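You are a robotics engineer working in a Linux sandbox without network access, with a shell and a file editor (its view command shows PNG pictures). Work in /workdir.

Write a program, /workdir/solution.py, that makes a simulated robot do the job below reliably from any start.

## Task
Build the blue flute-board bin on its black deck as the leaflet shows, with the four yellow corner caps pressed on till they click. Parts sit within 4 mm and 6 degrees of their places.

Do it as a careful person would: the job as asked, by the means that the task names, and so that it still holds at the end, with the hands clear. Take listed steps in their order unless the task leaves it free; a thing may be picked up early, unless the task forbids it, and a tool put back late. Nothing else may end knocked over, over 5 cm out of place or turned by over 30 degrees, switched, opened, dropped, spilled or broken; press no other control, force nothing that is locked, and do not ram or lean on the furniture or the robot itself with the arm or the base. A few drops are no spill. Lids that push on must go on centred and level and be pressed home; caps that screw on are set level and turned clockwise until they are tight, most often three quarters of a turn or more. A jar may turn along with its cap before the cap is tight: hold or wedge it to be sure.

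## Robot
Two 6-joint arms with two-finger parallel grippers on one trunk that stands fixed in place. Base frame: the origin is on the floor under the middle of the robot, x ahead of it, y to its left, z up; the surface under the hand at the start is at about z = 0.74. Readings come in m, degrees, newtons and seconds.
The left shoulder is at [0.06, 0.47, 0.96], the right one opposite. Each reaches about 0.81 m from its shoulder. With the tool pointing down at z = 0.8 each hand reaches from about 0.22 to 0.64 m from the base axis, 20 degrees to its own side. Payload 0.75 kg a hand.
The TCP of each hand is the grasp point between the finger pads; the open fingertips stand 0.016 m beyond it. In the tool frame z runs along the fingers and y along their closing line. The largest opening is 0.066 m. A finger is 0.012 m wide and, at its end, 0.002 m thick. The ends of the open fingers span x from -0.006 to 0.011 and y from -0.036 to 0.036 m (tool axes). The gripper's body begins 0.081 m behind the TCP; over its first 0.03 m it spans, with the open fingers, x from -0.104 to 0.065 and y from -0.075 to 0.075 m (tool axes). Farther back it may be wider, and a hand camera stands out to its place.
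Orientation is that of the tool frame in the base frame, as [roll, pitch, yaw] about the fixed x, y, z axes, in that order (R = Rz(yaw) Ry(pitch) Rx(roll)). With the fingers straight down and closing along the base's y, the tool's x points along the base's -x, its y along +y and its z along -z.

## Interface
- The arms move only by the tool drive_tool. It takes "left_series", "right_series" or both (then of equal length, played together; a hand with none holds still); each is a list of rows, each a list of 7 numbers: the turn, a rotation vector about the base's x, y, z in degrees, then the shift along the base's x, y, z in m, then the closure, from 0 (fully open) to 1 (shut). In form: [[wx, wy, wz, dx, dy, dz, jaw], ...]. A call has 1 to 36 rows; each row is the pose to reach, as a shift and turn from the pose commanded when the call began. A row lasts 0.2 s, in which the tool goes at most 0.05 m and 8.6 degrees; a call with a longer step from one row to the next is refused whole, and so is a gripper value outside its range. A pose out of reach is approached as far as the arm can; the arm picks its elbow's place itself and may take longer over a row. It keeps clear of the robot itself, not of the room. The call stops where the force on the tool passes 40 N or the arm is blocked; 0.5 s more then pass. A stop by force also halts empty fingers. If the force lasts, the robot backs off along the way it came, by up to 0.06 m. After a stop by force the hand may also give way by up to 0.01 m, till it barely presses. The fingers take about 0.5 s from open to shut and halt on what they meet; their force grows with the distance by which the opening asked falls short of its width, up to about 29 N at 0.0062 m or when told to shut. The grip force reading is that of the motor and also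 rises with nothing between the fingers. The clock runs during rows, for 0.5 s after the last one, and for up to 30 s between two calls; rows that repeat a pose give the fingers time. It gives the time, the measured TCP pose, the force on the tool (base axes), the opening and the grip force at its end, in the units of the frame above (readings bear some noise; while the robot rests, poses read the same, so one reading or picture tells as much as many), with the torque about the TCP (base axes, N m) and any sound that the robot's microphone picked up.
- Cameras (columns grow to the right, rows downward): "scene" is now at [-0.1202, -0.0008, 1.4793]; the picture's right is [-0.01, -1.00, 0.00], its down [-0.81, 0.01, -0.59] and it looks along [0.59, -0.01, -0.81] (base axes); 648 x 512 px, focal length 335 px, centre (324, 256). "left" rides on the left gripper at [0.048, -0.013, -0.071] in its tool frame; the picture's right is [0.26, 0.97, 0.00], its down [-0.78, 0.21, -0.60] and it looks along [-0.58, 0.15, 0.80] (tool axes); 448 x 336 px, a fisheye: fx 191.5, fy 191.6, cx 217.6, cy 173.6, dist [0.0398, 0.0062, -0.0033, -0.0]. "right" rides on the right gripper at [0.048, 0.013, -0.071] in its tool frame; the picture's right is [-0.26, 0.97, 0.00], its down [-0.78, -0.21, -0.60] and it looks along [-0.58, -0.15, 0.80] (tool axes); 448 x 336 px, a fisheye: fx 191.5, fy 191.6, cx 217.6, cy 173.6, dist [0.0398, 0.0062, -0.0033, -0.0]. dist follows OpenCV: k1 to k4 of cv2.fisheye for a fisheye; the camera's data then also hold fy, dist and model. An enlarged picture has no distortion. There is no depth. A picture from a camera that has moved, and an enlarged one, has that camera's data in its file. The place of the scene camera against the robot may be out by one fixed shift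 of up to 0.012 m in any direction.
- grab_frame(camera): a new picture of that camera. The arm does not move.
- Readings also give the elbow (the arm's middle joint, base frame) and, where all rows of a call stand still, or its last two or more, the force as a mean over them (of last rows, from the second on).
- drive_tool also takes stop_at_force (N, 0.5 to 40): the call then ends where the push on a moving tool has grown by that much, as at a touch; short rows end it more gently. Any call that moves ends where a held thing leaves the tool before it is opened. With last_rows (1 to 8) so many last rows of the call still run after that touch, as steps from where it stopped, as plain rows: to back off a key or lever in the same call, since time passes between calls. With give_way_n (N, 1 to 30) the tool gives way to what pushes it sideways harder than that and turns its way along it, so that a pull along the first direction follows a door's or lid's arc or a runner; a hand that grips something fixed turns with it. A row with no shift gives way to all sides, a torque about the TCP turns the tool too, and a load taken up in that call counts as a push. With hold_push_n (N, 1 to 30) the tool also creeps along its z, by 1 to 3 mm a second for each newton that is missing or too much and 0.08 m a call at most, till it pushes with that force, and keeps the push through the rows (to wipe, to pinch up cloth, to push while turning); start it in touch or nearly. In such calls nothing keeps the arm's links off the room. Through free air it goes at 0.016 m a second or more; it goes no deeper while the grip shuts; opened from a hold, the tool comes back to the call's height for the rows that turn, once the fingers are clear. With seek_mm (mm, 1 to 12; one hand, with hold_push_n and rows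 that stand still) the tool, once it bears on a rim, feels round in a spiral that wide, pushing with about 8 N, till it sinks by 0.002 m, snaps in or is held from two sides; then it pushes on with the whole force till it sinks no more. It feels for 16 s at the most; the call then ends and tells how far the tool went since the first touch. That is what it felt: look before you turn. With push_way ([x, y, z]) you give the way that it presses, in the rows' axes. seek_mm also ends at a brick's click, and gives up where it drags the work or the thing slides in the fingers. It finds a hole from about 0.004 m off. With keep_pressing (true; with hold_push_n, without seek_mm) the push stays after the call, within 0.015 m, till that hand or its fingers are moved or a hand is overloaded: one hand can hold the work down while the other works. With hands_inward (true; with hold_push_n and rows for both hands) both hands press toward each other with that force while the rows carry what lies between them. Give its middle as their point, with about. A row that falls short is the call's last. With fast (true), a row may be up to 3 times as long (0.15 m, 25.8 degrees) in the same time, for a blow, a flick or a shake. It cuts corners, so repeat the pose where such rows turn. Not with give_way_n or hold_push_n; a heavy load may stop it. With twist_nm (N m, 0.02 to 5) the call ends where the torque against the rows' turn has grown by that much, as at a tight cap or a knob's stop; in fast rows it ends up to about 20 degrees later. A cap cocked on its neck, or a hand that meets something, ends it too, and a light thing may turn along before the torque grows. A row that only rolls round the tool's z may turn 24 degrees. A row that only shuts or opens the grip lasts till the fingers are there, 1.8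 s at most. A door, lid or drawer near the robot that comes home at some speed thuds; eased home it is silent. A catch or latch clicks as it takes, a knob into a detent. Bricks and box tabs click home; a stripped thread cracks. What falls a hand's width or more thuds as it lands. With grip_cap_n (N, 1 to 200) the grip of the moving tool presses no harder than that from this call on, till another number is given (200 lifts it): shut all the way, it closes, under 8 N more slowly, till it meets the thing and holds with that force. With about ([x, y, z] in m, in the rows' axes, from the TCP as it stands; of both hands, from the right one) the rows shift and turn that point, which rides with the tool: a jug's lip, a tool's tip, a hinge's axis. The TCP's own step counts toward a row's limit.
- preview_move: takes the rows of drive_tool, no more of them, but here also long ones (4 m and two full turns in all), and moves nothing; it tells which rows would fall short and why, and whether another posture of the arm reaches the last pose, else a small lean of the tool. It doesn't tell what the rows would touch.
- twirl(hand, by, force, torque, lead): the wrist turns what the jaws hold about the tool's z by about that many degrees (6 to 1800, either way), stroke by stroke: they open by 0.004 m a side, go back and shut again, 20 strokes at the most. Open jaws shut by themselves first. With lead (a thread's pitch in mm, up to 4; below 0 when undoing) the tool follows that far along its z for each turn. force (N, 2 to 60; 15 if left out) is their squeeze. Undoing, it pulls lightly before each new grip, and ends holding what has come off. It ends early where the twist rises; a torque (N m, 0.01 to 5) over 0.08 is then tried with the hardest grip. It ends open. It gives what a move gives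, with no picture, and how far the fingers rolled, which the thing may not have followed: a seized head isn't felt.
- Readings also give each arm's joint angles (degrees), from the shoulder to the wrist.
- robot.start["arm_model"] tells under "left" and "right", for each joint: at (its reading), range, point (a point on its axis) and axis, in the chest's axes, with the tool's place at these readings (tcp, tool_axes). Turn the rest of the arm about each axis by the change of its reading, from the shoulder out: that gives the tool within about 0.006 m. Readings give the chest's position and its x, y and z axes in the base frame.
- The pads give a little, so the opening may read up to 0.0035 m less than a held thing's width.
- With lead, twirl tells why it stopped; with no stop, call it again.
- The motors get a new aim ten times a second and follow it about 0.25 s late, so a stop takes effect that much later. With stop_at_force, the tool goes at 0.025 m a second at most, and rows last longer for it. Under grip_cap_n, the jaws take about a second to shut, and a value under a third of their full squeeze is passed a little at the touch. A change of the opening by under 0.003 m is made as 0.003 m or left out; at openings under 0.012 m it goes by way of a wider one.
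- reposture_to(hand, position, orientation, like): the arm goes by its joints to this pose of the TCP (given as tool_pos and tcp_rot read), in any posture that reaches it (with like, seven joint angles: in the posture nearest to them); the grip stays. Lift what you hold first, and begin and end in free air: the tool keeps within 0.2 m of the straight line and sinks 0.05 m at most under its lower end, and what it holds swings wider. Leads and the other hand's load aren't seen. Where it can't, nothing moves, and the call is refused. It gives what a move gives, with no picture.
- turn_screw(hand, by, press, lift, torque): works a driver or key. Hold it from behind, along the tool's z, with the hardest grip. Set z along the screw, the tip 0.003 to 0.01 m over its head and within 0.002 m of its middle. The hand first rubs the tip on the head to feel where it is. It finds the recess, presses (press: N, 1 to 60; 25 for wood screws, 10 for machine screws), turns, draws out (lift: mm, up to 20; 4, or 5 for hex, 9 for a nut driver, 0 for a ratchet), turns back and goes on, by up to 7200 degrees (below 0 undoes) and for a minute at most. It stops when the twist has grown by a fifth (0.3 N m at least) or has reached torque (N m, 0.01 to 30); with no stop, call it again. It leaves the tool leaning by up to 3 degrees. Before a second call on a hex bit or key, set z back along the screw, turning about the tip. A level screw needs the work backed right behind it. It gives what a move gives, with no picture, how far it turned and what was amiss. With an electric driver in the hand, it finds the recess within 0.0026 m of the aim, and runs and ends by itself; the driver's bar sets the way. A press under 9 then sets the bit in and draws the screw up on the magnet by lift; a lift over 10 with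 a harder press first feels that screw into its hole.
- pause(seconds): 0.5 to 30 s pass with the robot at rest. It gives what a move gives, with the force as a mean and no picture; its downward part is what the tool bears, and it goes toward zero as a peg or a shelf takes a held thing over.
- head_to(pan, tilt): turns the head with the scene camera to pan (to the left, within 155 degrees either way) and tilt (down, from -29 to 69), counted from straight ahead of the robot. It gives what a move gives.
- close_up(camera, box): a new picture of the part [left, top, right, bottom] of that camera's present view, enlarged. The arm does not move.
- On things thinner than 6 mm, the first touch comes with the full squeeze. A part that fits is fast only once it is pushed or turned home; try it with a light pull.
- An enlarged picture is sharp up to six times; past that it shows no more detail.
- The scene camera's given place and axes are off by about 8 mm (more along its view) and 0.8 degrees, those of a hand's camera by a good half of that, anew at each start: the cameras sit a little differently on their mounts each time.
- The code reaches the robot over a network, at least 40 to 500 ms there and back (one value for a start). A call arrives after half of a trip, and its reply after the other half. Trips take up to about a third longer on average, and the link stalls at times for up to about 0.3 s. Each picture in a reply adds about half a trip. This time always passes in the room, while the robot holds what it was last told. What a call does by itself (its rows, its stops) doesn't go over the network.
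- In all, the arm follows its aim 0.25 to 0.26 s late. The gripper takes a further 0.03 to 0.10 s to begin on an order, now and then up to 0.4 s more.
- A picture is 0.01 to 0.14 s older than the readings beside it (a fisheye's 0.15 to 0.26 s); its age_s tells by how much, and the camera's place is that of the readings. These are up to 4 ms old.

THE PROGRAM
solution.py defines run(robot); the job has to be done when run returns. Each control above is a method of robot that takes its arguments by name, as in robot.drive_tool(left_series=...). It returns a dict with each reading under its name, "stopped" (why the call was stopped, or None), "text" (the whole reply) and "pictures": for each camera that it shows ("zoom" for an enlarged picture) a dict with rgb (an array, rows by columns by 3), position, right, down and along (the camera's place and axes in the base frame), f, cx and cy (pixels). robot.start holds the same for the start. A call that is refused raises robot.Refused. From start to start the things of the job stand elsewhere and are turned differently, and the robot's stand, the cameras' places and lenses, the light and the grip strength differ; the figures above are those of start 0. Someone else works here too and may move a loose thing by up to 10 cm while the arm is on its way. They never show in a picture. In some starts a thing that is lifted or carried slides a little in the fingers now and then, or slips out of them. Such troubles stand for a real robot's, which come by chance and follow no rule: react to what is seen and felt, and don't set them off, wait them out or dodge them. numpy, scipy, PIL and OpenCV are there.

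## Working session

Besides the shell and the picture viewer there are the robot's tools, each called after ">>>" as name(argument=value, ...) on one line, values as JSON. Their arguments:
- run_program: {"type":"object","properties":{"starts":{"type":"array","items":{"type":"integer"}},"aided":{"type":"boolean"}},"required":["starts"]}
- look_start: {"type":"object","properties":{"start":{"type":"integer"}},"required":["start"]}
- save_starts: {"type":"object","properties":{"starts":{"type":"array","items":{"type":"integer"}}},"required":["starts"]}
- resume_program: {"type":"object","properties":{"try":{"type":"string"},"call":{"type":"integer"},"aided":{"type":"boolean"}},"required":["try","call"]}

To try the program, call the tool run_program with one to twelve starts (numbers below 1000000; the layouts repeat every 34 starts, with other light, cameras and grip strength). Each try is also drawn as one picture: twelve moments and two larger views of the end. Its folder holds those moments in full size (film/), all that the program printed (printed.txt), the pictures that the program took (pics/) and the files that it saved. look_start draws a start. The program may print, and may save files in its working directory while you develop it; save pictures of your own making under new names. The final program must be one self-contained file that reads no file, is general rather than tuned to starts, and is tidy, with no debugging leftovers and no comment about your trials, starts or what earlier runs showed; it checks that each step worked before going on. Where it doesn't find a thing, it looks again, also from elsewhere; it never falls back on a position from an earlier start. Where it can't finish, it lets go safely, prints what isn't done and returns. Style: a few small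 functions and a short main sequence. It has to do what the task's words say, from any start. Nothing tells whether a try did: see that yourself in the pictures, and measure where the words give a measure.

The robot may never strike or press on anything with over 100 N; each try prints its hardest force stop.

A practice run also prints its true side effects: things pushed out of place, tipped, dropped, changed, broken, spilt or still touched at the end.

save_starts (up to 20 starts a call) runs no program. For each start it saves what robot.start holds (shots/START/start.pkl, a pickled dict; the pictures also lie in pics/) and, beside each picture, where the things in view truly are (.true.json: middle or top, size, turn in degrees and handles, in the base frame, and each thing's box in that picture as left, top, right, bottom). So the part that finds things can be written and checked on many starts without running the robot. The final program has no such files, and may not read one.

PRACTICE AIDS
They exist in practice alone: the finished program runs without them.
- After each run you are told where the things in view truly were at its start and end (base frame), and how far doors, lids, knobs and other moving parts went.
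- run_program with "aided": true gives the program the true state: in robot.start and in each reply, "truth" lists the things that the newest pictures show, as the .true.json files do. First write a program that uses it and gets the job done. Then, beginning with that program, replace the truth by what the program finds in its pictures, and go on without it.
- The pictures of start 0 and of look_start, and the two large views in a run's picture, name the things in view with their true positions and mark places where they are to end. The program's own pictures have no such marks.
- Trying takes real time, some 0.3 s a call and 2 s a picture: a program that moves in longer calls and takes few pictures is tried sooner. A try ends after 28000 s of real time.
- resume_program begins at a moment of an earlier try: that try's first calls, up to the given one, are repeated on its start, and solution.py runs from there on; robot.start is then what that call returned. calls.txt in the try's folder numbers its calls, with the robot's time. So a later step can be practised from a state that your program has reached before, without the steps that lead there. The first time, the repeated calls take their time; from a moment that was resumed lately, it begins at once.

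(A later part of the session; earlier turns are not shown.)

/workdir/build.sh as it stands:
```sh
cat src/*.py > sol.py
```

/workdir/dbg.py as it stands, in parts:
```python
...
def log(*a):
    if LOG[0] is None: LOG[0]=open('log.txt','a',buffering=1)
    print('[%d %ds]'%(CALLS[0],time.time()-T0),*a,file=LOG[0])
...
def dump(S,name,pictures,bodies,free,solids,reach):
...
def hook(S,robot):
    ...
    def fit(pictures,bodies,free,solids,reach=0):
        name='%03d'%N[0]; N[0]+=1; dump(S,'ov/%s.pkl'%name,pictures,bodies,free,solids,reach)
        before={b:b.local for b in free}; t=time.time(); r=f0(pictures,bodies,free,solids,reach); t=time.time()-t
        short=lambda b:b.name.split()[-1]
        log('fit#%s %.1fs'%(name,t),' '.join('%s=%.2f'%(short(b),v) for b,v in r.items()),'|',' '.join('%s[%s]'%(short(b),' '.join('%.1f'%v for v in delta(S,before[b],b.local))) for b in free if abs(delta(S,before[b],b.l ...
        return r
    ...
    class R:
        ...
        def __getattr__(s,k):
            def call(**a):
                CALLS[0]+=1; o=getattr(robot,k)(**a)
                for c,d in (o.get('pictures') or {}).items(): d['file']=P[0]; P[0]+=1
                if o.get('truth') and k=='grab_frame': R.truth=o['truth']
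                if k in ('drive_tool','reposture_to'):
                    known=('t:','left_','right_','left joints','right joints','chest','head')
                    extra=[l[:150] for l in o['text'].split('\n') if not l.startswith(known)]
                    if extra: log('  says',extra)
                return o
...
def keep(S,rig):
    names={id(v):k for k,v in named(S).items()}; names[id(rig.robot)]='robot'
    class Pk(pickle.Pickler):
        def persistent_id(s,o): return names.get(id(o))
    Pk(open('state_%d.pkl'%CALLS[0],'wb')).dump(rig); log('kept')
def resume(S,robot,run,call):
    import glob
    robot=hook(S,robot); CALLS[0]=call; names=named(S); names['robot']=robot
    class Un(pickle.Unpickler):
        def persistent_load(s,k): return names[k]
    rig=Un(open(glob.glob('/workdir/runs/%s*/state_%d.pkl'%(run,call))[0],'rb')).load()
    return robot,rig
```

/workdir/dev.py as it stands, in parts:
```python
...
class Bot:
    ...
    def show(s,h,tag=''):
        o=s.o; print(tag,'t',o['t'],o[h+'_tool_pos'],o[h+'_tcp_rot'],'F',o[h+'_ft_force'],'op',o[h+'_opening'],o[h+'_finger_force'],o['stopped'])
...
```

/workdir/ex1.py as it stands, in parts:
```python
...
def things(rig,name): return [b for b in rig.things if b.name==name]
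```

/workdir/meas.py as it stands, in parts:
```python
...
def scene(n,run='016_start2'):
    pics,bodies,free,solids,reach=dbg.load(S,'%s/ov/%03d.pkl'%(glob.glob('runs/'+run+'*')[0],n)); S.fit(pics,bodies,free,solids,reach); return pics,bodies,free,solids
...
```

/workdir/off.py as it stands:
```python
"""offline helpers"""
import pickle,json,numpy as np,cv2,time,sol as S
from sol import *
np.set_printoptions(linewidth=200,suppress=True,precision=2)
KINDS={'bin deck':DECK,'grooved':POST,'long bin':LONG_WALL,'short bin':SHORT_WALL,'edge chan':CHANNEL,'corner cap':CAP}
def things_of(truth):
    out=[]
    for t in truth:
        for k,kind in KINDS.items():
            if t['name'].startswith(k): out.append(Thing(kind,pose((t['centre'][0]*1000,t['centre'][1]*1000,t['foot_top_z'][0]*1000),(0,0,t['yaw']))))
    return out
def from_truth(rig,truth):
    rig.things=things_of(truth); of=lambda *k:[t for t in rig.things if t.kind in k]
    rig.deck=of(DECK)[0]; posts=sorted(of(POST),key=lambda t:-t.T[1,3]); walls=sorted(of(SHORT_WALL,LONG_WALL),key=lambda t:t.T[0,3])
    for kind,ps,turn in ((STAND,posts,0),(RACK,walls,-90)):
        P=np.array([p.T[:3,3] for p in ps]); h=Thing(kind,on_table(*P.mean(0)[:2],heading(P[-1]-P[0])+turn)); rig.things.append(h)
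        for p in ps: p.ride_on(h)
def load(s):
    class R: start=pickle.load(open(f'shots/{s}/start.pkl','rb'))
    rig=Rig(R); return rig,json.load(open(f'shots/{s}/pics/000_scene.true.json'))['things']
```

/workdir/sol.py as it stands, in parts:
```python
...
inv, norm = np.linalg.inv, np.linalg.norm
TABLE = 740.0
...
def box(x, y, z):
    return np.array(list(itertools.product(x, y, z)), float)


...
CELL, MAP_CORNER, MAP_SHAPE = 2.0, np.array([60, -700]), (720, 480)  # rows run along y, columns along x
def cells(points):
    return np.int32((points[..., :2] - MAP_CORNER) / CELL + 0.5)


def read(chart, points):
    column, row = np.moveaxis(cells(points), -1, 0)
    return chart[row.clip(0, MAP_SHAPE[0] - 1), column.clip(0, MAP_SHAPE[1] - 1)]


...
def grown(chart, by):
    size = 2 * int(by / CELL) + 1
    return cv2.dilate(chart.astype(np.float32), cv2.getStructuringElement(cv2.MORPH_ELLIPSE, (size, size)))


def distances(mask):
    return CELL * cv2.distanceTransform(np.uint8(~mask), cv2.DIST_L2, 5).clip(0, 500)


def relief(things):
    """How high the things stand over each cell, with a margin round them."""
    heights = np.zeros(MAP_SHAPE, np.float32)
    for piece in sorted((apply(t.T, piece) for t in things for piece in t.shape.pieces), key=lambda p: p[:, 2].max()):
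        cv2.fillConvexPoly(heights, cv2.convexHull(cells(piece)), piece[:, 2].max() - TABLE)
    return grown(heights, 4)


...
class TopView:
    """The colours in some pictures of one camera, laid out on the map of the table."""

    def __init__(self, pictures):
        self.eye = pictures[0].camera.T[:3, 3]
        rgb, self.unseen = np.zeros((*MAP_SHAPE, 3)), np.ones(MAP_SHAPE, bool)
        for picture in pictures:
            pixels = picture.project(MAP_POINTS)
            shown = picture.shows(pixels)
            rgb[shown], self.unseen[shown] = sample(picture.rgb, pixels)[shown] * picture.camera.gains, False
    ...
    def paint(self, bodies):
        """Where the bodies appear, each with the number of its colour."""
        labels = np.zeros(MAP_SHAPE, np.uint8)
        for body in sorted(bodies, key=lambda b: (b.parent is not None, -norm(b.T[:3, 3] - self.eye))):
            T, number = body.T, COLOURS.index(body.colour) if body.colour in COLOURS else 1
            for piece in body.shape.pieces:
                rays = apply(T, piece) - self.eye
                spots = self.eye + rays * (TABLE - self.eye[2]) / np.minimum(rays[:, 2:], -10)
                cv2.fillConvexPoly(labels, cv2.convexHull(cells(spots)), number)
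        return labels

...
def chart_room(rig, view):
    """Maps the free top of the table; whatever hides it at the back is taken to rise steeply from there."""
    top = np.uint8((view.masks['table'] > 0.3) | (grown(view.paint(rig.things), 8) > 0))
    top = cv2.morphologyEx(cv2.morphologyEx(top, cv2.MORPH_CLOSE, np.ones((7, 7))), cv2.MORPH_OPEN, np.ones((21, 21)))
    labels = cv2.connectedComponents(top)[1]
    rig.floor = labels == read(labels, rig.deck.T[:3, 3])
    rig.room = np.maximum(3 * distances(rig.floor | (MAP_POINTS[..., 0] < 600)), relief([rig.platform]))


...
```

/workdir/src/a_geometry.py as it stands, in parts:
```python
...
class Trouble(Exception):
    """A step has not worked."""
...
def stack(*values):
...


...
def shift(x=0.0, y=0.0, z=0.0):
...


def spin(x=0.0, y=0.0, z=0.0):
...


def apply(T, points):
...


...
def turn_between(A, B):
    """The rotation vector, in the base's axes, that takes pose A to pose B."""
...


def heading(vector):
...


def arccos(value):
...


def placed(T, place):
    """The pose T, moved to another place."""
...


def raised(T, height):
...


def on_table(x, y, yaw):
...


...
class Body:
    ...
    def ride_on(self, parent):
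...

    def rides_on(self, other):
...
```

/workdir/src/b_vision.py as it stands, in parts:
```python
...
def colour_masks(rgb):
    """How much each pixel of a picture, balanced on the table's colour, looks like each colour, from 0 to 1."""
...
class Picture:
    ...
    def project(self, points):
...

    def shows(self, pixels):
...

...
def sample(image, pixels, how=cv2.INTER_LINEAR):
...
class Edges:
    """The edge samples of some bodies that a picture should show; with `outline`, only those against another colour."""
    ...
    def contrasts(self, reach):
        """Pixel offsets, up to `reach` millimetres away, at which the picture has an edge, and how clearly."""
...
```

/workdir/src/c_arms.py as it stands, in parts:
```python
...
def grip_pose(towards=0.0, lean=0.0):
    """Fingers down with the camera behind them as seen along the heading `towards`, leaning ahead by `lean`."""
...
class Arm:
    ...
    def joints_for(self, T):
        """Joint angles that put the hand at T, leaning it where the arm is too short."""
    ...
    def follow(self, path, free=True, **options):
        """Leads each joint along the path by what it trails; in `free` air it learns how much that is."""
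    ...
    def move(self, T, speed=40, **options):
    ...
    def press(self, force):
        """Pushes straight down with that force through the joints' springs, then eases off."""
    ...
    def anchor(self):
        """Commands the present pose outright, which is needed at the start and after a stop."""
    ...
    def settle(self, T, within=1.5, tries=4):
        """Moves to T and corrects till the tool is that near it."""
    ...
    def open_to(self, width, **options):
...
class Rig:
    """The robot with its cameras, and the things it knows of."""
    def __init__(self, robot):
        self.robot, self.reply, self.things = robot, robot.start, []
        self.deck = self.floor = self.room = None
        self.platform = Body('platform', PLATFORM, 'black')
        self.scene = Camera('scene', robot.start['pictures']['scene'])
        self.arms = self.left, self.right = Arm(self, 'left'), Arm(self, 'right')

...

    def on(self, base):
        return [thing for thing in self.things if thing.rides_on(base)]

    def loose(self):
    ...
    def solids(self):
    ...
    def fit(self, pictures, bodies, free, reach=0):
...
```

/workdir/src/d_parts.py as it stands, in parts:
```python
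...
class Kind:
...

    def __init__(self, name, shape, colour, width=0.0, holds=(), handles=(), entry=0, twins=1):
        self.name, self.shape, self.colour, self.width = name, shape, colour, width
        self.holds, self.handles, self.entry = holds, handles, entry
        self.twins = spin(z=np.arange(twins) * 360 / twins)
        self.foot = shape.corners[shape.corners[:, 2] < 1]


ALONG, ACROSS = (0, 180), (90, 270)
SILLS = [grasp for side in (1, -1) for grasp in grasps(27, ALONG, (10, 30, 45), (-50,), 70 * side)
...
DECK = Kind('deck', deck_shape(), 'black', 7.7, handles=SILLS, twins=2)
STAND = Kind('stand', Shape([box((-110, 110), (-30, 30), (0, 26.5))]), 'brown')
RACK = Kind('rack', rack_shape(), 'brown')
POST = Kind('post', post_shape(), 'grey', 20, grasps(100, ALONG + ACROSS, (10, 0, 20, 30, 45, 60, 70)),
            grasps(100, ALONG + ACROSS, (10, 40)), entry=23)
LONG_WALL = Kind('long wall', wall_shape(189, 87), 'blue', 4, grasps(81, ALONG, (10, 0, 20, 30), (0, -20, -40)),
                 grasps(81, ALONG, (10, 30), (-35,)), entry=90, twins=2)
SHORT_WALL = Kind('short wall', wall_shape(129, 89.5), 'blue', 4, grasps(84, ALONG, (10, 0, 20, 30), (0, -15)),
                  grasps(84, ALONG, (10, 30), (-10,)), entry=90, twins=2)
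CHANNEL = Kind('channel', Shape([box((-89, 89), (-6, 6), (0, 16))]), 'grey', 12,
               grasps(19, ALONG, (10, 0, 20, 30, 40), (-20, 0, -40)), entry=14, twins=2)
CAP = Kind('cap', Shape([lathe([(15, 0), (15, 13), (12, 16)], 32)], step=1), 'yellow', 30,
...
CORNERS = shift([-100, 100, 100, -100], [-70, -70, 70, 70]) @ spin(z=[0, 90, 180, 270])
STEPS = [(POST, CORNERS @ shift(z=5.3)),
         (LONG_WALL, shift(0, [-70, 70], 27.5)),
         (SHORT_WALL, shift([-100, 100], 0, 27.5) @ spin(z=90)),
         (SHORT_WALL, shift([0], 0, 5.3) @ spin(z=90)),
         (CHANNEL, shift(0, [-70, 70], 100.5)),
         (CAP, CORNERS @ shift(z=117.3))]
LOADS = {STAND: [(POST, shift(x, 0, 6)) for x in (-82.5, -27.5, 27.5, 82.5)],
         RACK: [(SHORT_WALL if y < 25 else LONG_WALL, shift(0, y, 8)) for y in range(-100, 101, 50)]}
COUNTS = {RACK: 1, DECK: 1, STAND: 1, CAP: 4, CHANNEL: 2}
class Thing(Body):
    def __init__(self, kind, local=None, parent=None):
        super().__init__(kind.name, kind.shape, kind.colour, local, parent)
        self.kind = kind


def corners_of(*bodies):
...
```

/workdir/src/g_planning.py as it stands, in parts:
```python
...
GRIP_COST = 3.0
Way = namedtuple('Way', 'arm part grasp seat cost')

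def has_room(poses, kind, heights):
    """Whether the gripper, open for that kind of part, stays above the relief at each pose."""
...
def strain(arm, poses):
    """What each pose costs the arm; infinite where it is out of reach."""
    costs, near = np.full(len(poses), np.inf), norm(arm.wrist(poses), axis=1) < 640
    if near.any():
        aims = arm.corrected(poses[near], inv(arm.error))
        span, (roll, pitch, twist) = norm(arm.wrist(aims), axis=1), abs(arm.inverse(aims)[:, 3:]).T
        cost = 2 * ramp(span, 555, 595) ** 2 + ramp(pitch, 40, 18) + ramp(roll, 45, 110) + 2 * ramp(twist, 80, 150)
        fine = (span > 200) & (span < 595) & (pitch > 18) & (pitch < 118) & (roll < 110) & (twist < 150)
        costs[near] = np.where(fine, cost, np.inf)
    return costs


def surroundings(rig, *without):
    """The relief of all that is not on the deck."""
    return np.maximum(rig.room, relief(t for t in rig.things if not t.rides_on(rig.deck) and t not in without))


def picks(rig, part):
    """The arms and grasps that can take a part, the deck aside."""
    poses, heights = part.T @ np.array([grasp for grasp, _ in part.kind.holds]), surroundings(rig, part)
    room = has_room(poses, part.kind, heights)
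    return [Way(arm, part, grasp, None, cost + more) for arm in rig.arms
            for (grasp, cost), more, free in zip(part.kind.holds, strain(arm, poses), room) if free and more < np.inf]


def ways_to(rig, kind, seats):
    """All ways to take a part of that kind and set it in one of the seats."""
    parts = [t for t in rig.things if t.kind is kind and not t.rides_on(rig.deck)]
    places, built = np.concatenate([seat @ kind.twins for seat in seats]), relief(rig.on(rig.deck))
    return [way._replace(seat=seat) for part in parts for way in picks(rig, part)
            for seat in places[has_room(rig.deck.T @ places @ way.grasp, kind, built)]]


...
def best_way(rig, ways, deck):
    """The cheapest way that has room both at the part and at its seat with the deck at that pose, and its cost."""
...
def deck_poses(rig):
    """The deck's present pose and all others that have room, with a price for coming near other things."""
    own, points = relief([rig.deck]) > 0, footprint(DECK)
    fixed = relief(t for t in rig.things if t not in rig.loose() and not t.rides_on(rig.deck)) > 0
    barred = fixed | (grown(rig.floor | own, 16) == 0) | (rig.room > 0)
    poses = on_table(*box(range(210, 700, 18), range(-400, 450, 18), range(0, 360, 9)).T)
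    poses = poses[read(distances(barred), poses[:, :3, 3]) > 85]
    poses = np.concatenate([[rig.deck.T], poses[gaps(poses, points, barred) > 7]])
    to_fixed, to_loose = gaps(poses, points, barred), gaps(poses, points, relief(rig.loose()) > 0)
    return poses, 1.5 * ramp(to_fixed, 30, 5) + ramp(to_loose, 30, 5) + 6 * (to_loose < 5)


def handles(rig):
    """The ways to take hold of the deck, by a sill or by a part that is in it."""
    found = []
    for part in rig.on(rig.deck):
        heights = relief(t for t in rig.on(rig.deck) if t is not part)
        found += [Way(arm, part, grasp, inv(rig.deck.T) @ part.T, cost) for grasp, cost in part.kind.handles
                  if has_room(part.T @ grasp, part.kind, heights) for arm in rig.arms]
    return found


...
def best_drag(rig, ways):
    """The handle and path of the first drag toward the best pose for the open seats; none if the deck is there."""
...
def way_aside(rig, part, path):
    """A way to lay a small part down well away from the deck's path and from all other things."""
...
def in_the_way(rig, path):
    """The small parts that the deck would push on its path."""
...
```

```bash
cd /workdir && cat > src/f_survey.py <<'E'


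# ---------------------------------------------------------------- finding things

COLOURS = 'table', 'black', 'grey', 'blue', 'yellow', 'brown'
MAP_POINTS = stack(*np.meshgrid(*(a + CELL * np.arange(n) for a, n in zip(MAP_CORNER, MAP_SHAPE[::-1]))), TABLE)
SCENE_DOUBT, LYING_DOUBT, STORED_DOUBT = (8, 8, 12, 0.8, 0.8, 0.8), (4, 4, 0.3, 0.1, 0.1, 2), (1.5, 1, 0.3, 0.7, 0.7, 2)
FOUND = 0.4


class TopView:
    """The colours in some pictures of one camera, laid out on the map of the table."""

    def __init__(self, pictures):
        self.eye = pictures[0].camera.T[:3, 3]
        rgb, self.unseen = np.zeros((*MAP_SHAPE, 3)), np.ones(MAP_SHAPE, bool)
        for picture in pictures:
            pixels = picture.project(MAP_POINTS)
            shown = picture.shows(pixels)
            rgb[shown], self.unseen[shown] = sample(picture.rgb, pixels)[shown] * picture.camera.gains, False
        self.masks = colour_masks(rgb)

    def paint(self, bodies):
        """Where the bodies appear, each with the number of its colour."""
        labels = np.zeros(MAP_SHAPE, np.uint8)
        for body in sorted(bodies, key=lambda b: (b.parent is not None, -norm(b.T[:3, 3] - self.eye))):
            T, number = body.T, COLOURS.index(body.colour) if body.colour in COLOURS else 1
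            for piece in body.shape.pieces:
                rays = apply(T, piece) - self.eye
                spots = self.eye + rays * (TABLE - self.eye[2]) / np.minimum(rays[:, 2:], -10)
                cv2.fillConvexPoly(labels, cv2.convexHull(cells(spots)), number)
        return labels

    def evidence(self, others):
        """For each colour, what a cell counts inside a thing's outline; for the table's, what it counts round it."""
        unknown = self.unseen | (grown(self.paint(others), 2) > 0)
        inside = [np.where(unknown, 0.25, self.masks[colour]) for colour in COLOURS[1:]]
        return np.float32([np.where(unknown, -0.15, 0.7 * (self.masks['table'] - 1)), *inside])

    def match(self, evidence, group, T, reach):
        """The best score of a group, whose first member carries the rest, within reach of T, and where that is."""
        before, group[0].local = group[0].local, T
        labels, group[0].local = self.paint(group), before
        outline = cv2.dilate(labels, np.ones((9, 9)))
        x, y, width, height = cv2.boundingRect(outline)
        labels, outline = (a[y:y + height, x:x + width] for a in (labels, outline))
        steps, scores = int(reach / CELL), np.zeros((1, 1), np.float32)
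        for number in np.unique(labels[outline > 0]):
            peers = (outline > 0) & ((labels > 0) == (number > 0))
            window = cv2.getRectSubPix(evidence[number], (width + 2 * steps, height + 2 * steps),
                                       (x + (width - 1) / 2, y + (height - 1) / 2))
            scores = scores + cv2.matchTemplate(window, np.float32(peers & (labels == number)), cv2.TM_CCORR) / peers.sum()
        _, score, _, where = cv2.minMaxLoc(scores)
        return score, shift(*(np.array(where) - steps) * CELL * 0.95) @ T

    def search(self, evidence, group, places, reach):
        """The best match of a group at any turn within reach of the places."""
        yaws = np.arange(0, 360 if len(group) > 1 else 360 / len(group[0].kind.twins), 8)
        found = [self.match(evidence, group, on_table(x, y, yaw), reach) for x, y, _ in places for yaw in yaws]
        for step in (3, 1):
            best = sorted(found, key=lambda match: -match[0])[:step]
            found = [self.match(evidence, group, T @ spin(z=k * step), 10 * step) for _, T in best for k in range(-2, 3)]
        return max(found, key=lambda match: match[0], default=(0, None))


def doubts(rig, things):
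    return {t: STORED_DOUBT if t.parent else LYING_DOUBT for t in things if t.parent is not rig.deck and not rig.holder(t)}


def follow_moves(rig, view):
    """Finds the things that have been moved, and forgets small parts that are not where they were."""
    for thing in [thing for thing in rig.things if not thing.parent]:
        group = rig.on(thing)
        evidence = view.evidence([solid for solid in rig.solids() if solid not in group])
        here = view.match(evidence, group, thing.T, 2)[0]
        score, T = view.search(evidence, group, [thing.T[:3, 3]], 130)
        if score > max(FOUND, here + 0.06):
            thing.local = T
        elif here < 0.03 and thing.kind.holds:
            rig.things.remove(thing)


def find_missing(rig, view):
    """Adds what the view shows of the things that are not known."""
    for kind, count in COUNTS.items():
        for _ in range(count - sum(thing.kind is kind for thing in rig.things)):
            first, evidence = Thing(kind), view.evidence(rig.solids())
            group = [first, *(Thing(part, place, first) for part, place in LOADS.get(kind, ()))]
            reach = 90 if kind in LOADS else 310
            places = box(np.arange(170 + reach, 790, 2 * reach), np.arange(reach - 620, 700, 2 * reach), (0,))
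            likely = read(distances(evidence[COLOURS.index(kind.colour)] > 0.8), places) < 1.5 * reach
            score, first.local = view.search(evidence, group, places[likely], reach)
            if score < FOUND:
                break
            rig.things += group


def chart_room(rig, view):
    """Maps the free top of the table; whatever hides it at the back is taken to rise steeply from there."""
    top = np.uint8((view.masks['table'] > 0.3) | (grown(view.paint(rig.things), 8) > 0))
    top = cv2.morphologyEx(cv2.morphologyEx(top, cv2.MORPH_CLOSE, np.ones((7, 7))), cv2.MORPH_OPEN, np.ones((21, 21)))
    labels = cv2.connectedComponents(top)[1]
    rig.floor = labels == read(labels, rig.deck.T[:3, 3])
    rig.room = np.maximum(3 * distances(rig.floor | (MAP_POINTS[..., 0] < 620)), relief([rig.platform]))


def orient_posts(rig, posts):
    """Tries each post all four ways round and keeps the one whose grooves match."""
    picture = rig.picture(rig.scene, corners_of(*posts), 4)
    rig.fit([picture], posts, doubts(rig, posts))
    for post in posts:
        turns, scores = post.local @ spin(z=[0, 90, 180, 270]), []
        for post.local in turns:
            found, strength = Edges(picture, [post], rig.solids()).contrasts(0)
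            scores.append(((strength * (abs(found) < 1.2)).max(1) - 0.3).sum())
        post.local = turns[np.argmax(scores)]


def survey(rig):
    """Brings all that is known of the table up to date from the scene camera."""
    pictures = [rig.picture(rig.scene, box((200, 800), (y - 210, y + 210), (TABLE,)), 0) for y in (-400, 0, 400)]
    view = TopView(pictures)
    follow_moves(rig, view)
    find_missing(rig, view)
    if not all(rig.all(kind) for kind in (DECK, STAND, RACK)):
        raise Trouble('the deck, the stand or the rack is not to be seen')
    lying = [thing for thing in rig.things if not rig.holder(thing)]
    if rig.floor is None:
        for reach in (10, 0):
            rig.fit(pictures, lying, {rig.scene: SCENE_DOUBT, **doubts(rig, lying)}, reach)
        chart_room(rig, TopView(pictures))
    rig.fit(pictures, lying, doubts(rig, lying), 6)
    posts = [post for post in rig.all(POST) if post.parent in rig.all(STAND)]
    if posts:
        orient_posts(rig, posts)
E
cat > src/h_handling.py <<'E'


# ---------------------------------------------------------------- handling

HAND_DOUBT, FIRST_DOUBT, MOUNT_DOUBT = (3, 3, 3, 1, 1, 1), (15, 15, 12, 4, 4, 4), (4, 4, 8, 0.5, 0.5, 0.5)
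HELD_DOUBT, SEATED_DOUBT = (3, 0.4, 3, 0.5, 3, 0.5), (1.5, 1.5, 3, 1, 1, 1)
CEILING = TABLE + 150
SEEN = 0.45


def calibrate(arm):
    """Finds how the hand's camera sits from the fingers in its picture, over a background that shows them."""
    nominal = arm.camera.local
    arm.anchor()
    for step in (0, 50, 50, 50):
        arm.move(shift(y=step * np.sign(arm.shoulder[1])) @ arm.hand.T)
        if min(arm.rig.fit([arm.rig.picture(arm.camera)], arm.fingers, {arm.camera: MOUNT_DOUBT}, 12).values()) > 0.5:
            return
        arm.camera.local = nominal


def get_bearings(arm):
    """Finds where the hand truly is from all that its camera sees."""
    rig = arm.rig
    pictures, lying = [rig.picture(arm.camera)], [thing for thing in rig.things if not rig.holder(thing)]
    for reach in (30, 10):
        rig.fit(pictures, lying, {arm.hand: FIRST_DOUBT}, reach)


def look(arm, bodies, spots, reach=0, also=()):
    """Measures the hand, what it holds and the bodies in close views of the spots; the first body must show."""
    rig = arm.rig
    pictures = [rig.picture(arm.camera), rig.picture(arm.camera, spots), rig.picture(rig.scene, spots)]
    free = {arm.hand: HAND_DOUBT, arm.grip: HELD_DOUBT, **doubts(rig, bodies), **dict(also)}
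    for wide in (reach, 15):
        shares = rig.fit(pictures, bodies, free, wide)
        if shares[bodies[0]] > SEEN:
            return shares
    raise Trouble(f'the {bodies[0].name} is not where it was')


def travel(arm, T):
    """Goes up, across and down, so that the fingers and what they hold clear everything."""
    hanging = arm.hand.T[2, 3] - corners_of(*arm.fingers, *arm.rig.on(arm.grip))[:, 2].min()
    for stop in (raised(arm.hand.T, CEILING + hanging), raised(T, CEILING + hanging), T):
        if norm(stop - arm.hand.T) > 3:
            arm.move(stop)
        arm.anchor()


def park(arm):
    side = np.sign(arm.shoulder[1])
    rest = placed(grip_pose(-20 * side), (280, 560 * side, 1080))
    if norm(rest - arm.hand.T) > 20:
        travel(arm, rest)


def grip(arm, part, grasp):
    """Comes down on a part, looking again as it nears, and shuts the fingers on it."""
    near = [thing for thing in arm.rig.things if thing is not part and norm((thing.T - part.T)[:2, 3]) < 250]
    spots = apply(part.T @ grasp, box((-45, 45), (-30, 30), (-15, 45)))
    arm.open_to(part.kind.width + 20)
    travel(arm, shift(z=60) @ part.T @ grasp)
    get_bearings(arm)
    for height in (40, 25, 0):
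        arm.settle(shift(z=height) @ part.T @ grasp, 1.5)
        look(arm, [part, *near], spots, 6 * (height > 30))
    arm.settle(part.T @ grasp, 1)
    arm.open_to(0)
    arm.grip.local = np.eye(4)
    if abs(arm.opening - part.kind.width + 1) > 2.5:
        raise Trouble(f'the {part.name} is not between the fingers')


def let_go(arm, kind):
    arm.open_to(kind.width + 18)
    arm.move(shift(z=40) @ arm.hand.T, 12)


def take(way):
    arm, part = way.arm, way.part
    grip(arm, part, way.grasp @ spin(x=way.tilt))
    part.home = part.parent, part.local
    part.ride_on(arm.grip)
    arm.grip.local = spin(x=-way.tilt)
    arm.move(shift(z=45) @ arm.hand.T, 8)
    look(arm, [part], corners_of(part), 6)


def carry_to(arm, part, T):
    """Where the hand must be for the part to be at T."""
    return T @ inv(part.T) @ arm.hand.T


def lay_down(arm, part, spot):
    travel(arm, carry_to(arm, part, spot @ shift(z=40)))
    get_bearings(arm)
    look(arm, [part], corners_of(part), 6)
    arm.move(carry_to(arm, part, spot @ shift(z=8)), 8)
    arm.move(carry_to(arm, part, spot @ shift(z=-6)), 2, free=False)
    part.parent, part.local = None, spot
    let_go(arm, part.kind)


def offset(arm, part, base, seat, reach=0):
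    """How far each corner of a held part's foot is from where it belongs, in the seat's axes."""
    foot, group = part.kind.foot, arm.rig.on(base)
    spots = np.vstack([apply(part.T, foot), apply(base.T @ seat @ shift(z=part.kind.entry), foot)])
    if look(arm, [part, *group], spots, reach)[base] < SEEN:
        raise Trouble(f'the {base.name} is not where it was')
    return apply(inv(base.T @ seat) @ part.T, foot) - foot


def engage(arm, part, base, seat):
    """Lines a held part up just above its seat, by sight, and lowers it till it has entered."""
    entry = part.kind.entry

    def above(height):
        return carry_to(arm, part, base.T @ seat @ shift(z=height))

    travel(arm, above(entry + 35))
    get_bearings(arm)
    offset(arm, part, base, seat, 8)
    for attempt in range(10):
        arm.move(above(entry + 20), 15)
        arm.move(above(entry + 4), 2)
        if abs(offset(arm, part, base, seat)[:, :2]).max() < 0.8 + 0.15 * attempt:
            arm.move(above(max(entry - 10, 2)), 2, free=False)
            if offset(arm, part, base, seat)[:, 2].max() < entry - 3:
                return
    raise Trouble(f'the {part.name} does not enter its seat')


def push_home(arm, part, base, seat):
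    """Slides an entered part down and presses till it is seen to be home."""
    for force in (10, 18, 26, 32):
        height = (inv(base.T @ seat) @ part.T)[2, 3]
        if height > 8:
            arm.move(carry_to(arm, part, base.T @ seat @ shift(z=3)), 5, free=False)
        arm.press(force)
        if offset(arm, part, base, seat, 4)[:, 2].max() < 2:
            return
    raise Trouble(f'the {part.name} does not go home')


def insert(arm, part, base, seat):
    engage(arm, part, base, seat)
    push_home(arm, part, base, seat)
    part.ride_on(base)
    let_go(arm, part.kind)
    try:
        look(arm, [part, *(t for t in arm.rig.on(base) if t is not part)], corners_of(part), also={part: SEATED_DOUBT})
    finally:
        part.local = seat


def drag(way, path):
    """Slides the deck along a path by one of its handles."""
    arm, deck = way.arm, way.arm.rig.deck
    grip(arm, way.part, way.grasp)
    held = inv(deck.T) @ arm.hand.T
    joints = np.array([arm.joints, *(arm.joints_for(T @ held) for T in path[1:])])
    joints[1:-1] = (joints[:-2] + joints[1:-1] + joints[2:]) / 3
    arm.follow([a + (b - a) * t for a, b in zip(joints, joints[1:]) for t in (1 / 3, 2 / 3, 1)], free=False)
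    arm.press(5)
    T = arm.hand.T @ inv(held)
    deck.local = on_table(*T[:2, 3], heading(T[:3, 0]))
    let_go(arm, way.part.kind)
E
cat > src/i_main.py <<'E'


# ---------------------------------------------------------------- the job

def open_seats(rig):
    """The kind of part that is next, and its seats that are still empty."""
    taken = [part.local[:3, 3] for part in rig.on(rig.deck) if part.parent]
    for kind, seats in STEPS:
        seats = [seat for seat in seats if all(norm(seat[:3, 3] - place) > 4 for place in taken)]
        if seats:
            return kind, seats
    return None, []


def advance(rig, kind, seats):
    """Sets one part, or moves the deck or a small part in its way so that one can be set."""
    ways = ways_to(rig, kind, seats)
    if not ways:
        raise Trouble(f'no {kind.name} can be taken')
    way, cost = best_way(rig, ways, rig.deck.T)
    handle, path = best_drag(rig, ways) if not way or cost > way.cost + 1.5 else (None, None)
    if not handle:
        if not rig.holder(way.part):
            take(way)
        return insert(way.arm, way.part, rig.deck, way.seat)
    for part in in_the_way(rig, path):
        aside = way_aside(rig, part, path)
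        if aside and not rig.on(aside.arm.grip):
            take(aside)
            return lay_down(aside.arm, part, aside.seat)
    return drag(handle, path)


def back_off(rig):
    """After trouble, lifts each hand clear; it keeps a part that it has taken and opens on anything else."""
    for arm in rig.arms:
        for part in rig.on(arm.grip):
            if arm.opening < part.kind.width - 3:
                rig.things.remove(part)
        if not rig.on(arm.grip):
            arm.open_to(arm.opening + 15)


def run(robot):
    rig, troubles = Rig(robot), []
    for arm in rig.arms:
        calibrate(arm)
    for _ in range(70):
        try:
            for arm in rig.arms:
                park(arm)
            survey(rig)
            kind, seats = open_seats(rig)
            if not seats:
                return print('The bin is built.')
            advance(rig, kind, seats)
        except Trouble as trouble:
            troubles.append(str(trouble))
            back_off(rig)
            if len(troubles) > 3:
                break
    print('Not finished:', troubles)
E
python - <<'E'
import re
def sub(p,a,b,n=1):
    s=open(p).read(); assert a in s,(p,a); open(p,'w').write(s.replace(a,b))
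sub('src/c_arms.py',"        self.deck = self.floor = self.room = None\n","        self.floor = self.room = None\n")
sub('src/c_arms.py',"    def on(self, base):\n",'''    def all(self, kind):
        return [thing for thing in self.things if thing.kind is kind]

    @property
    def deck(self):
        return self.all(DECK)[0]

    def holder(self, thing):
        return next((arm for arm in self.arms if thing.parent is arm.grip), None)

    def on(self, base):
''')
sub('src/d_parts.py',"entry=0, twins=1):","entry=0, twins=1, tilts=(0,)):")
sub('src/d_parts.py',"self.holds, self.handles, self.entry = holds, handles, entry","self.holds, self.handles, self.entry, self.tilts = holds, handles, entry, tilts")
sub('src/d_parts.py',"(-35,)), entry=90, twins=2)","(-35,)), entry=90, twins=2, tilts=TILTS)")
sub('src/d_parts.py',"(-10,)), entry=90, twins=2)","(-10,)), entry=90, twins=2, tilts=TILTS)")
sub('src/d_parts.py',"entry=14, twins=2)","entry=14, twins=2, tilts=TILTS)")
sub('src/d_parts.py',"ALONG, ACROSS = (0, 180), (90, 270)","ALONG, ACROSS, TILTS = (0, 180), (90, 270), (0, 6, -6, 12, -12, 18, -18)")
sub('src/d_parts.py',"shift(z=5.3)),","shift(z=5.9)),"); sub('src/d_parts.py',"[-70, 70], 27.5)","[-70, 70], 28)"); sub('src/d_parts.py',"0, 27.5) @","0, 28) @"); sub('src/d_parts.py',"0, 5.3) @","0, 5.9) @"); sub('src/d_parts.py',"100.5","101"); sub('src/d_parts.py',"117.3","117.9")
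sub('src/d_parts.py',"        self.kind = kind\n","        self.kind, self.home = kind, None\n")
sub('src/g_planning.py',"'arm part grasp seat cost')","'arm part grasp seat cost tilt', defaults=[0])")
s=open('src/g_planning.py').read(); a=s.index("def picks(rig, part):"); b=s.index("def ways_to(")
s=s[:a]+'''def picks(rig, part):
    """The arms and grasps that can take a part, the deck aside; each with the tilt sideways that suits it best."""
    if rig.holder(part):
        return [Way(rig.holder(part), part, inv(part.local), None, 0)]
    kind, heights, found = part.kind, surroundings(rig, part), []
    for arm, (grasp, cost) in itertools.product(rig.arms, kind.holds):
        poses = part.T @ grasp @ spin(x=kind.tilts)
        costs = np.where(has_room(poses, kind, heights), cost + strain(arm, poses) + np.abs(kind.tilts) / 4, np.inf)
        if costs.min() < np.inf:
            found.append(Way(arm, part, grasp, None, costs.min(), kind.tilts[costs.argmin()]))
    return found


'''+s[b:]
s=s.replace("    parts = [t for t in rig.things if t.kind is kind and not t.rides_on(rig.deck)]\n","    parts = [t for t in rig.all(kind) if rig.holder(t)] or [t for t in rig.all(kind) if t.parent is not rig.deck]\n")
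s=s.replace("if has_room(part.T @ grasp, part.kind, heights) for arm in rig.arms]","if has_room(part.T @ grasp, part.kind, heights) for arm in rig.arms if not rig.on(arm.grip)]")
s=s.replace("relief(t for t in rig.things if not t.rides_on(rig.deck) and t not in without))","relief(t for t in rig.things if not (t.rides_on(rig.deck) or rig.holder(t) or t in without)))")
s=s.replace("fixed = relief(t for t in rig.things if t not in rig.loose() and not t.rides_on(rig.deck)) > 0","fixed = relief(rig.on(*rig.all(STAND)) + rig.on(*rig.all(RACK))) > 0")
s=s.replace("(span > 200)","(span > 160)")
open('src/g_planning.py','w').write(s)
sub('off.py',"rig.deck=of(DECK)[0]; ","")
E
sh build.sh; cat > t3.py <<'E'
"""kinematic dry run of the planner"""
from off import *
import sys
def dry(s,verbose=False):
    rig,tr=load(s); from_truth(rig,tr); p=rig.scene.first
    fit([p],[t for t in rig.things if t.colour!='brown'],{rig.scene:(10,10,10,1,1,1)},rig.solids(),20)
    v=TopView([p]); v.masks['table']=np.maximum(v.masks['table'],(grown(v.paint(rig.left.solids+rig.right.solids),10)>0)&(MAP_POINTS[...,0]<720)&(abs(MAP_POINTS[...,1])<560)&(MAP_POINTS[...,0]>330)); chart_room(rig,v)
    out=[]; lean=lambda w:round(float(arccos(-w.grasp[2,2])))
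    def take(w): out.append('%s%s%d%s'%(w.arm.side[0].upper(),w.part.name[:2],lean(w),'t%d'%w.tilt if w.tilt else ''))
    def insert(arm,part,base,seat): part.parent,part.local=base,seat
    def lay(arm,part,spot): part.local=spot; out[-1]+='>aside'
    def drag(w,path): rig.deck.local=path[-1]; out.append('[%s %s>%d,%d,%d]'%(w.arm.side[0].upper(),w.part.name[:2],*path[-1][:2,3],heading(path[-1][:3,0])))
    S.take,S.insert,S.lay_down,S.drag=take,insert,lay,drag; t=time.time()
    try:
        for _ in range(45):
            kind,seats=open_seats(rig)
            if not seats: break
            advance(rig,kind,seats)
        else: out.append('LOOP')
    except Trouble as e: out.append('TROUBLE '+str(e))
    print(s,'%.0fs'%(time.time()-t),'n=%d'%len(out),' '.join(out),flush=True); return rig
if __name__=='__main__':
    for s in map(int,sys.argv[1:]): dry(s)
E
export OMP_NUM_THREADS=1 OPENBLAS_NUM_THREADS=1; python t3.py 0 1 2 > v/o1.txt & python t3.py 3 4 5; wait; cat v/o1.txt
```

```text
3 20s n=19 Rpo10 Rpo30 Rpo45 [L po>408,50,-135] Rpo10 Llo10 [R po>444,86,153] Llo10 Lsh10 [L sh>444,68,-135] Lsh10 Lsh10 Rch20 Rch20 Lca10 Rca10 Lca10 [L sh>372,32,171] Rca10
4 17s n=19 Rpo10 Rpo10 [L po>390,68,-144] Rpo10 Rpo30 Llo10 [R po>390,140,-153] Llo10 Lsh10 Lsh10 Lsh10 Lch20 [L sh>372,50,-108] Rch10 Rca10 Rca10 Lca10 [L sh>336,-22,-81] Rca10
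5 26s n=20 Rpo30 Rpo45 [L po>408,140,-99] Rpo30 [L po>426,140,27] Rpo60 Llo10 Llo20t-12 Lsh10 Lsh10 Lsh10 Rch20 [L sh>408,104,108] Rch10 Rca10 [L sh>408,140,81] Rca20 [L lo>426,-58,171] Rca10 TROUBLE no cap can be taken
0 23s n=19 Rpo10 Rpo30 [R po>372,32,-171] Rpo20 [L po>372,176,117] Rpo45 Llo10 Llo10 Lsh10 Lsh10 Lsh10 [L sh>372,32,53] Rch10 Rch10 Rca10 [L sh>372,158,53] Lca10 Lca20 Lca20
1 8s n=18 Rpo20 Rpo20 [L po>372,32,171] Rpo10 Rpo10 Llo10 Llo20 Lsh10 Lsh20 Lsh10 Rch10 [L sh>372,32,-126] Rch10 Rca10 Rca10 Lca10 [L sh>390,-22,180] Rca10
2 10s n=19 Rpo10 Rpo10 [R po>408,-4,171] Rpo10 Rpo20 Llo10 Llo30 Lsh10 [R sh>390,32,-153] Lsh10 Lsh10 Rch20 [L sh>426,14,-99] Rch0t-6 Rca10 Rca10 Lca10 [R sh>444,14,-81] Lca20
```

```bash
cd /workdir && export OMP_NUM_THREADS=1 OPENBLAS_NUM_THREADS=1; python t3.py 6 7 8 9 10 11 12 > v/o1.txt & python t3.py 13 14 15 16 17 18 19 > v/o2.txt; wait; cat v/o1.txt v/o2.txt | sed -E 's/>[-0-9,]+\]/]/g'
cat > solution.py <<'E'
import sys; sys.path.insert(0,'/workdir')
from trace_run import run
E
cat > trace_run.py <<'E'
"""runs sol.run with logging; resumes when RESUME is set"""
import os
os.environ['OMP_NUM_THREADS']=os.environ['OPENBLAS_NUM_THREADS']='1'
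import sys,time,traceback,numpy as np,cv2,sol as S,dbg,off
from dbg import log
cv2.setNumThreads(1)
def v6(T): return np.r_[T[:3,3],S.turn_between(np.eye(4),T)].round(1).tolist()
def flat(T): return '(%.0f,%.0f,%.0f)'%(*T[:2,3],S.heading(T[:3,0]))
def wrap(name,before=None,after=None):
    f=getattr(S,name)
    def g(*a,**k):
        if before: before(*a,**k)
        r=f(*a,**k)
        if after: after(r,*a,**k)
        return r
    setattr(S,name,g)
def way(w): return '%s %s %s lean %.0f head %.0f tilt %d cost %.1f'%(w.arm.side,w.part.name,flat(w.part.T),S.arccos(-w.grasp[2,2]),S.heading(-(w.part.T@w.grasp)[:3,0]),w.tilt,w.cost)
def check(rig):
    """compares the model with the truth, when aided"""
    tr=rig.robot.truth
    if not tr: return
    bad=[]; T=[(t,b) for t in tr for b in off.things_of([t])]; pairs=[]
    for t,b in T:
        c=rig.all(b.kind)
        if c: pairs.append((t,b,min(c,key=lambda m:S.norm(S.apply(m.T,m.shape.middle)-1000*np.array(t['centre'])))))
        else: bad.append('missing '+b.name)
    P=np.array([S.apply(m.T,m.shape.middle) for t,b,m in pairs]); Q=1000*np.array([t['centre'] for t,b,m in pairs]); ok=S.norm(P-Q,axis=1)<45
    for _ in range(3):
        R=S.Rotation.align_vectors((Q[ok]-Q[ok].mean(0))*[1,1,0],(P[ok]-P[ok].mean(0))*[1,1,0])[0]; E=R.apply(P-P[ok].mean(0))+Q[ok].mean(0)-Q; E[:,2]=P[:,2]-Q[:,2]; d=S.norm(E,axis=1); ok=d<max(5,np.median(d)*2)
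    yaw=R.as_rotvec(degrees=True)[2]
    for (t,b,m),e in zip(pairs,E):
        per={S.POST:360,S.CAP:1}.get(b.kind,180); a=(S.heading(m.T[:3,0])+yaw-t['yaw']+per/2)%per-per/2
        if S.norm(e)>4 or abs(a)>4 or t.get('tilt',0)>2: bad.append('%s%s e%s a%.0f tilt%s'%(b.name,flat(b.T),e.round().tolist(),a,t.get('tilt')))
    if bad: log('  DIFFERS',bad)
def trace():
    wrap('survey',lambda rig:dbg.keep(S,rig),lambda r,rig:check(rig))
    wrap('take',lambda w:log('TAKE',way(w)))
    wrap('drag',lambda w,p:log('DRAG',way(w),flat(p[0]),'->',flat(p[-1]),len(p)))
    wrap('lay_down',lambda arm,part,spot:log('LAY',part.name,flat(spot)))
    wrap('insert',lambda arm,part,base,seat:log('INSERT',part.name,flat(seat),'joints',arm.joints_for(S.carry_to(arm,part,base.T@seat)).round().tolist()))
    wrap('offset',None,lambda r,arm,part,base,seat,*a:log('  offset',v6(S.inv(base.T@seat)@part.T),'grip',v6(arm.grip.local),'F',arm.force.tolist()))
    p0=S.Arm.press
    def press(self,f): z=self.hand.T[2,3]; p0(self,f); log('  press',f,'sank %.1f'%(z-self.hand.T[2,3]))
    S.Arm.press=press
    t0=S.Trouble.__init__
    def init(self,*a): t0(self,*a); log('TROUBLE',*a)
    S.Trouble.__init__=init
def run(robot,resume=None):
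    trace()
    if resume:
        robot,rig=dbg.resume(S,robot,*resume); S.Rig=lambda r:rig; S.calibrate=lambda a:None
    else: robot=dbg.hook(S,robot)
    try: S.run(robot)
    except Exception: log(traceback.format_exc()); raise
E
python - <<'E'
def sub(p,a,b,n=1):
    s=open(p).read(); assert a in s,(p,a); open(p,'w').write(s.replace(a,b))
sub('dbg.py',"if o.get('truth') and k=='grab_frame': R.truth=o['truth']","if o.get('truth'): R.truth=o['truth']")
sub('dbg.py',"known=('t:',","known=('stops so far','t:',")
sub('dbg.py',"""    Pk(open('state_%d.pkl'%CALLS[0],'wb')).dump(rig); log('kept')""","""    for c in (rig.scene,rig.left.camera,rig.right.camera): c.first.masks={}
    Pk(open('state_%d.pkl'%CALLS[0],'wb')).dump(rig); log('SURVEY')""")
sub('dbg.py',"' '.join('%s=%.2f'%(short(b),v) for b,v in r.items())","' '.join('%s=%.2f'%(short(b)[:2],v) for b,v in r.items())")
E
```

```text
6 10s n=18 Rpo10 Rpo10 [L po] Rpo10 Rpo10 Llo10 Llo10 Lsh10 Lsh10 Lsh0 Rch20 [L sh] Lch20 Lca10 Rca10 [L lo] Rca10 TROUBLE no cap can be taken
7 10s n=18 Rpo10 Rpo30 Rpo45 [R po] Rpo10 Llo10 Llo10 Lsh10 [L lo] Lsh10 Lsh10 Rch10 Rch10 Rca10 Rca10 [L sh] Rca10 Rca10
8 11s n=17 Rpo20 Rpo45 [L po] Rpo10 [L po] Rpo10 Llo10 Llo10 Lsh10 Lsh10 Lsh10 Rch20 [L sh] Rch20 Rca20 Lca10 TROUBLE no cap can be taken
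9 16s n=19 Rpo10 Rpo30 [R po] Rpo30 [L de] Rpo20 Llo10 [L lo] Llo10 Lsh10 [L lo] Lsh10 Lsh10 Rch20 [L sh] Rch10 Rca10 Rca20 TROUBLE no cap can be taken
10 16s n=19 Rpo10 Rpo20 [L de] Rpo10 Rpo10 Llo10 [R po] Llo10 Lsh10 Lsh20 Lsh10 Rch10 [L sh] Rch10 Rca10 Rca10 [R sh] Rca20 Rca20
11 16s n=19 Rpo10 Rpo20 Rpo30 [L po] Rpo10 Llo10 Llo10 Lsh10 Lsh10 Lsh10 Rch0 [L sh] Rch0 Rca10 Rca10 [L lo] Rca10 [L sh] Rca20
12 35s n=23 Rpo30 [L de] Rpo45 [L po] Rpo30 [L po] Rpo30 Llo10 [L po] Llo10 Lsh10 [L sh] Lsh10 Lsh20 [L sh] Rch20 [L lo] Rch10 Rca10 Lca10 Lca20 [R lo] Rca20
13 16s n=18 Rpo20 Rpo45 Lpo45 [L po] Rpo30 Llo10 Llo10 Lsh10 Lsh10 Lsh10 Lch10 [L sh] Rch10 Rca10 Rca20 Lca20 [L sh] Rca20
14 20s n=20 Rpo20 Rpo30 [L po] Rpo10 [L po] Rpo10 Llo10 Llo10 Lsh10 [L lo] Lsh10 Lsh10 Lch20 [L sh] Rch10 Rca10 Lca10 [R lo] Rca10 Rca10
15 31s n=21 Rpo45 [L de] Rpo30 Rpo45 [L po] [L de] Rpo30 Llo30 Llo30 Lsh10 [L sh] Lsh10 Lsh20 Lch10 [L sh] Rch10 Rca10 Lca10 Rca20 [L lo] Rca10
16 15s n=21 Rpo30 [L de] Rpo30 Rpo30 [L po] Rpo30 Llo10 Llo10 Lsh10 Lsh10 Lsh10 [L sh] Lch10 [L sh] Rch20 Rca10 [L sh] Lca20 [L sh] Rca20 TROUBLE no cap can be taken
17 7s n=13 Lpo20 Lpo30 [L po] Rpo30 [L po] Rpo30 Llo10 Llo10 Lsh10 Lsh10 Lsh10 Lch10 TROUBLE no channel can be taken
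18 9s n=20 Rpo20 [L po] Rpo10 Rpo20 [L po] Rpo30 Llo10 Llo10 Lsh10 [L sh] Lsh10 Lsh10 Rch20 [L sh] Rch10 Rca10 Rca10 [L lo] Rca10 TROUBLE no cap can be taken
19 16s n=20 Rpo30 [L po] Rpo30 Rpo30 [L po] Rpo30 Llo10 Llo10 Lsh10 [L lo] Lsh10 Lsh10 [L sh] Rch20 Rch20 Rca10 Rca10 [L sh] Lca20 TROUBLE no cap can be taken
```

>>> run_program(starts=[1,2], aided=true)

```text
start 1: the program ran to its end; ended at 706 s after 774 calls; force stops 0; side effects: fb post0 is still touched; fb short0 is still touched; picture: runs/017_start1/film.png
truly, at the start (base frame, m): bin deck middle [0.426, 0.118, 0.754], turned -37.0 degrees; grooved corner post middle [0.437, -0.184, 0.806], turned -107.0 degrees; grooved corner post middle [0.421, -0.236, 0.806], turned -17.0 degrees; grooved corner post middle [0.406, -0.289, 0.806], turned -107.0 degrees; grooved corner post middle [0.39, -0.342, 0.806], turned -17.0 degrees; long bin wall middle [0.389, 0.394, 0.791], turned -71.0 degrees; edge channel middle [0.301, -0.326, 0.748], turned 86.0 degrees; long bin wall middle [0.436, 0.411, 0.791], turned -71.0 degrees; edge channel middle [0.437, -0.442, 0.748], turned -162.0 degrees; short bin wall middle [0.248, 0.344, 0.793], turned -71.0 degrees; short bin wall middle [0.295, 0.361, 0.793], turned -71.0 degrees; short bin wall middle [0.342, 0.377, 0.793], turned -71.0 degrees; corner cap middle [0.245, 0.177, 0.748], turned -55.0 degrees; corner cap middle [0.209, -0.139, 0.748], turned -96.0 degrees; corner cap middle [0.313, -0.164, 0.748], turned 68.0 degrees; corner cap middle [0.53, -0.125, 0.748], turned -136.0 degrees
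truly, at the end (base frame, m): bin deck middle [0.364, 0.025, 0.754], turned 175.0 degrees; grooved corner post middle [0.47, 0.085, 0.807], turned 85.0 degrees; grooved corner post middle [0.27, 0.104, 0.806], turned -95.0 degrees; grooved corner post middle [0.257, -0.035, 0.806], turned -5.0 degrees; grooved corner post middle [0.457, -0.054, 0.806], turned 85.0 degrees; long bin wall middle [0.37, 0.094, 0.811], turned -6.0 degrees; edge channel middle [0.301, -0.326, 0.748], turned 86.0 degrees; long bin wall middle [0.356, -0.044, 0.811], turned -5.0 degrees; edge channel middle [0.437, -0.442, 0.748], turned -162.0 degrees; short bin wall middle [0.466, 0.016, 0.904], turned -95.0 degrees; short bin wall middle [0.294, 0.361, 0.793], turned -71.0 degrees; short bin wall middle [0.264, 0.035, 0.813], turned -96.0 degrees; corner cap middle [0.245, 0.177, 0.748], turned -55.0 degrees; corner cap middle [0.209, -0.139, 0.748], turned -96.0 degrees; corner cap middle [0.313, -0.164, 0.748], turned 68.0 degrees; corner cap middle [0.53, -0.125, 0.748], turned -136.0 degrees
Not finished: ['the short wall is not where it was', 'the short wall does not enter its seat', 'the short wall does not enter its seat', 'the short wall does not enter its seat']

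start 2: the program ran to its end; ended at 579 s after 641 calls; force stops 0; side effects: fb short0 is still touched; picture: runs/017_start2/film.png
truly, at the start (base frame, m): bin deck middle [0.449, 0.019, 0.754], turned 85.0 degrees; grooved corner post middle [0.48, -0.224, 0.806], turned -119.0 degrees; grooved corner post middle [0.454, -0.272, 0.806], turned -29.0 degrees; grooved corner post middle [0.427, -0.32, 0.806], turned -119.0 degrees; grooved corner post middle [0.4, -0.368, 0.806], turned -29.0 degrees; long bin wall middle [0.485, 0.31, 0.791], turned -58.0 degrees; edge channel middle [0.621, -0.188, 0.748], turned -91.0 degrees; long bin wall middle [0.527, 0.337, 0.791], turned -58.0 degrees; edge channel middle [0.241, -0.347, 0.748], turned 97.0 degrees; short bin wall middle [0.358, 0.23, 0.793], turned -58.0 degrees; short bin wall middle [0.401, 0.256, 0.793], turned -58.0 degrees; short bin wall middle [0.443, 0.283, 0.793], turned -58.0 degrees; corner cap middle [0.548, -0.147, 0.748], turned -173.0 degrees; corner cap middle [0.225, -0.071, 0.748], turned -163.0 degrees; corner cap middle [0.289, -0.131, 0.748], turned 161.0 degrees; corner cap middle [0.37, -0.141, 0.748], turned -24.0 degrees
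truly, at the end (base frame, m): bin deck middle [0.388, 0.032, 0.754], turned -156.0 degrees; grooved corner post middle [0.268, 0.054, 0.806], turned -66.0 degrees; grooved corner post middle [0.45, 0.136, 0.806], turned -156.0 degrees; grooved corner post middle [0.326, -0.073, 0.806], turned 24.0 degrees; grooved corner post middle [0.508, 0.009, 0.806], turned 114.0 degrees; long bin wall middle [0.36, 0.095, 0.811], turned 24.0 degrees; edge channel middle [0.621, -0.188, 0.748], turned -91.0 degrees; long bin wall middle [0.417, -0.033, 0.811], turned 24.0 degrees; edge channel middle [0.241, -0.347, 0.748], turned 97.0 degrees; short bin wall middle [0.38, 0.004, 0.903], turned -97.0 degrees; short bin wall middle [0.479, 0.073, 0.813], turned -65.0 degrees; short bin wall middle [0.297, -0.009, 0.813], turned -66.0 degrees; corner cap middle [0.548, -0.147, 0.748], turned -173.0 degrees; corner cap middle [0.225, -0.071, 0.748], turned -163.0 degrees; corner cap middle [0.289, -0.131, 0.748], turned 161.0 degrees; corner cap middle [0.37, -0.141, 0.748], turned -24.0 degrees
Not finished: ['the deck is not where it was', 'the deck is not where it was', 'the deck is not where it was', 'the deck is not where it was']
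```

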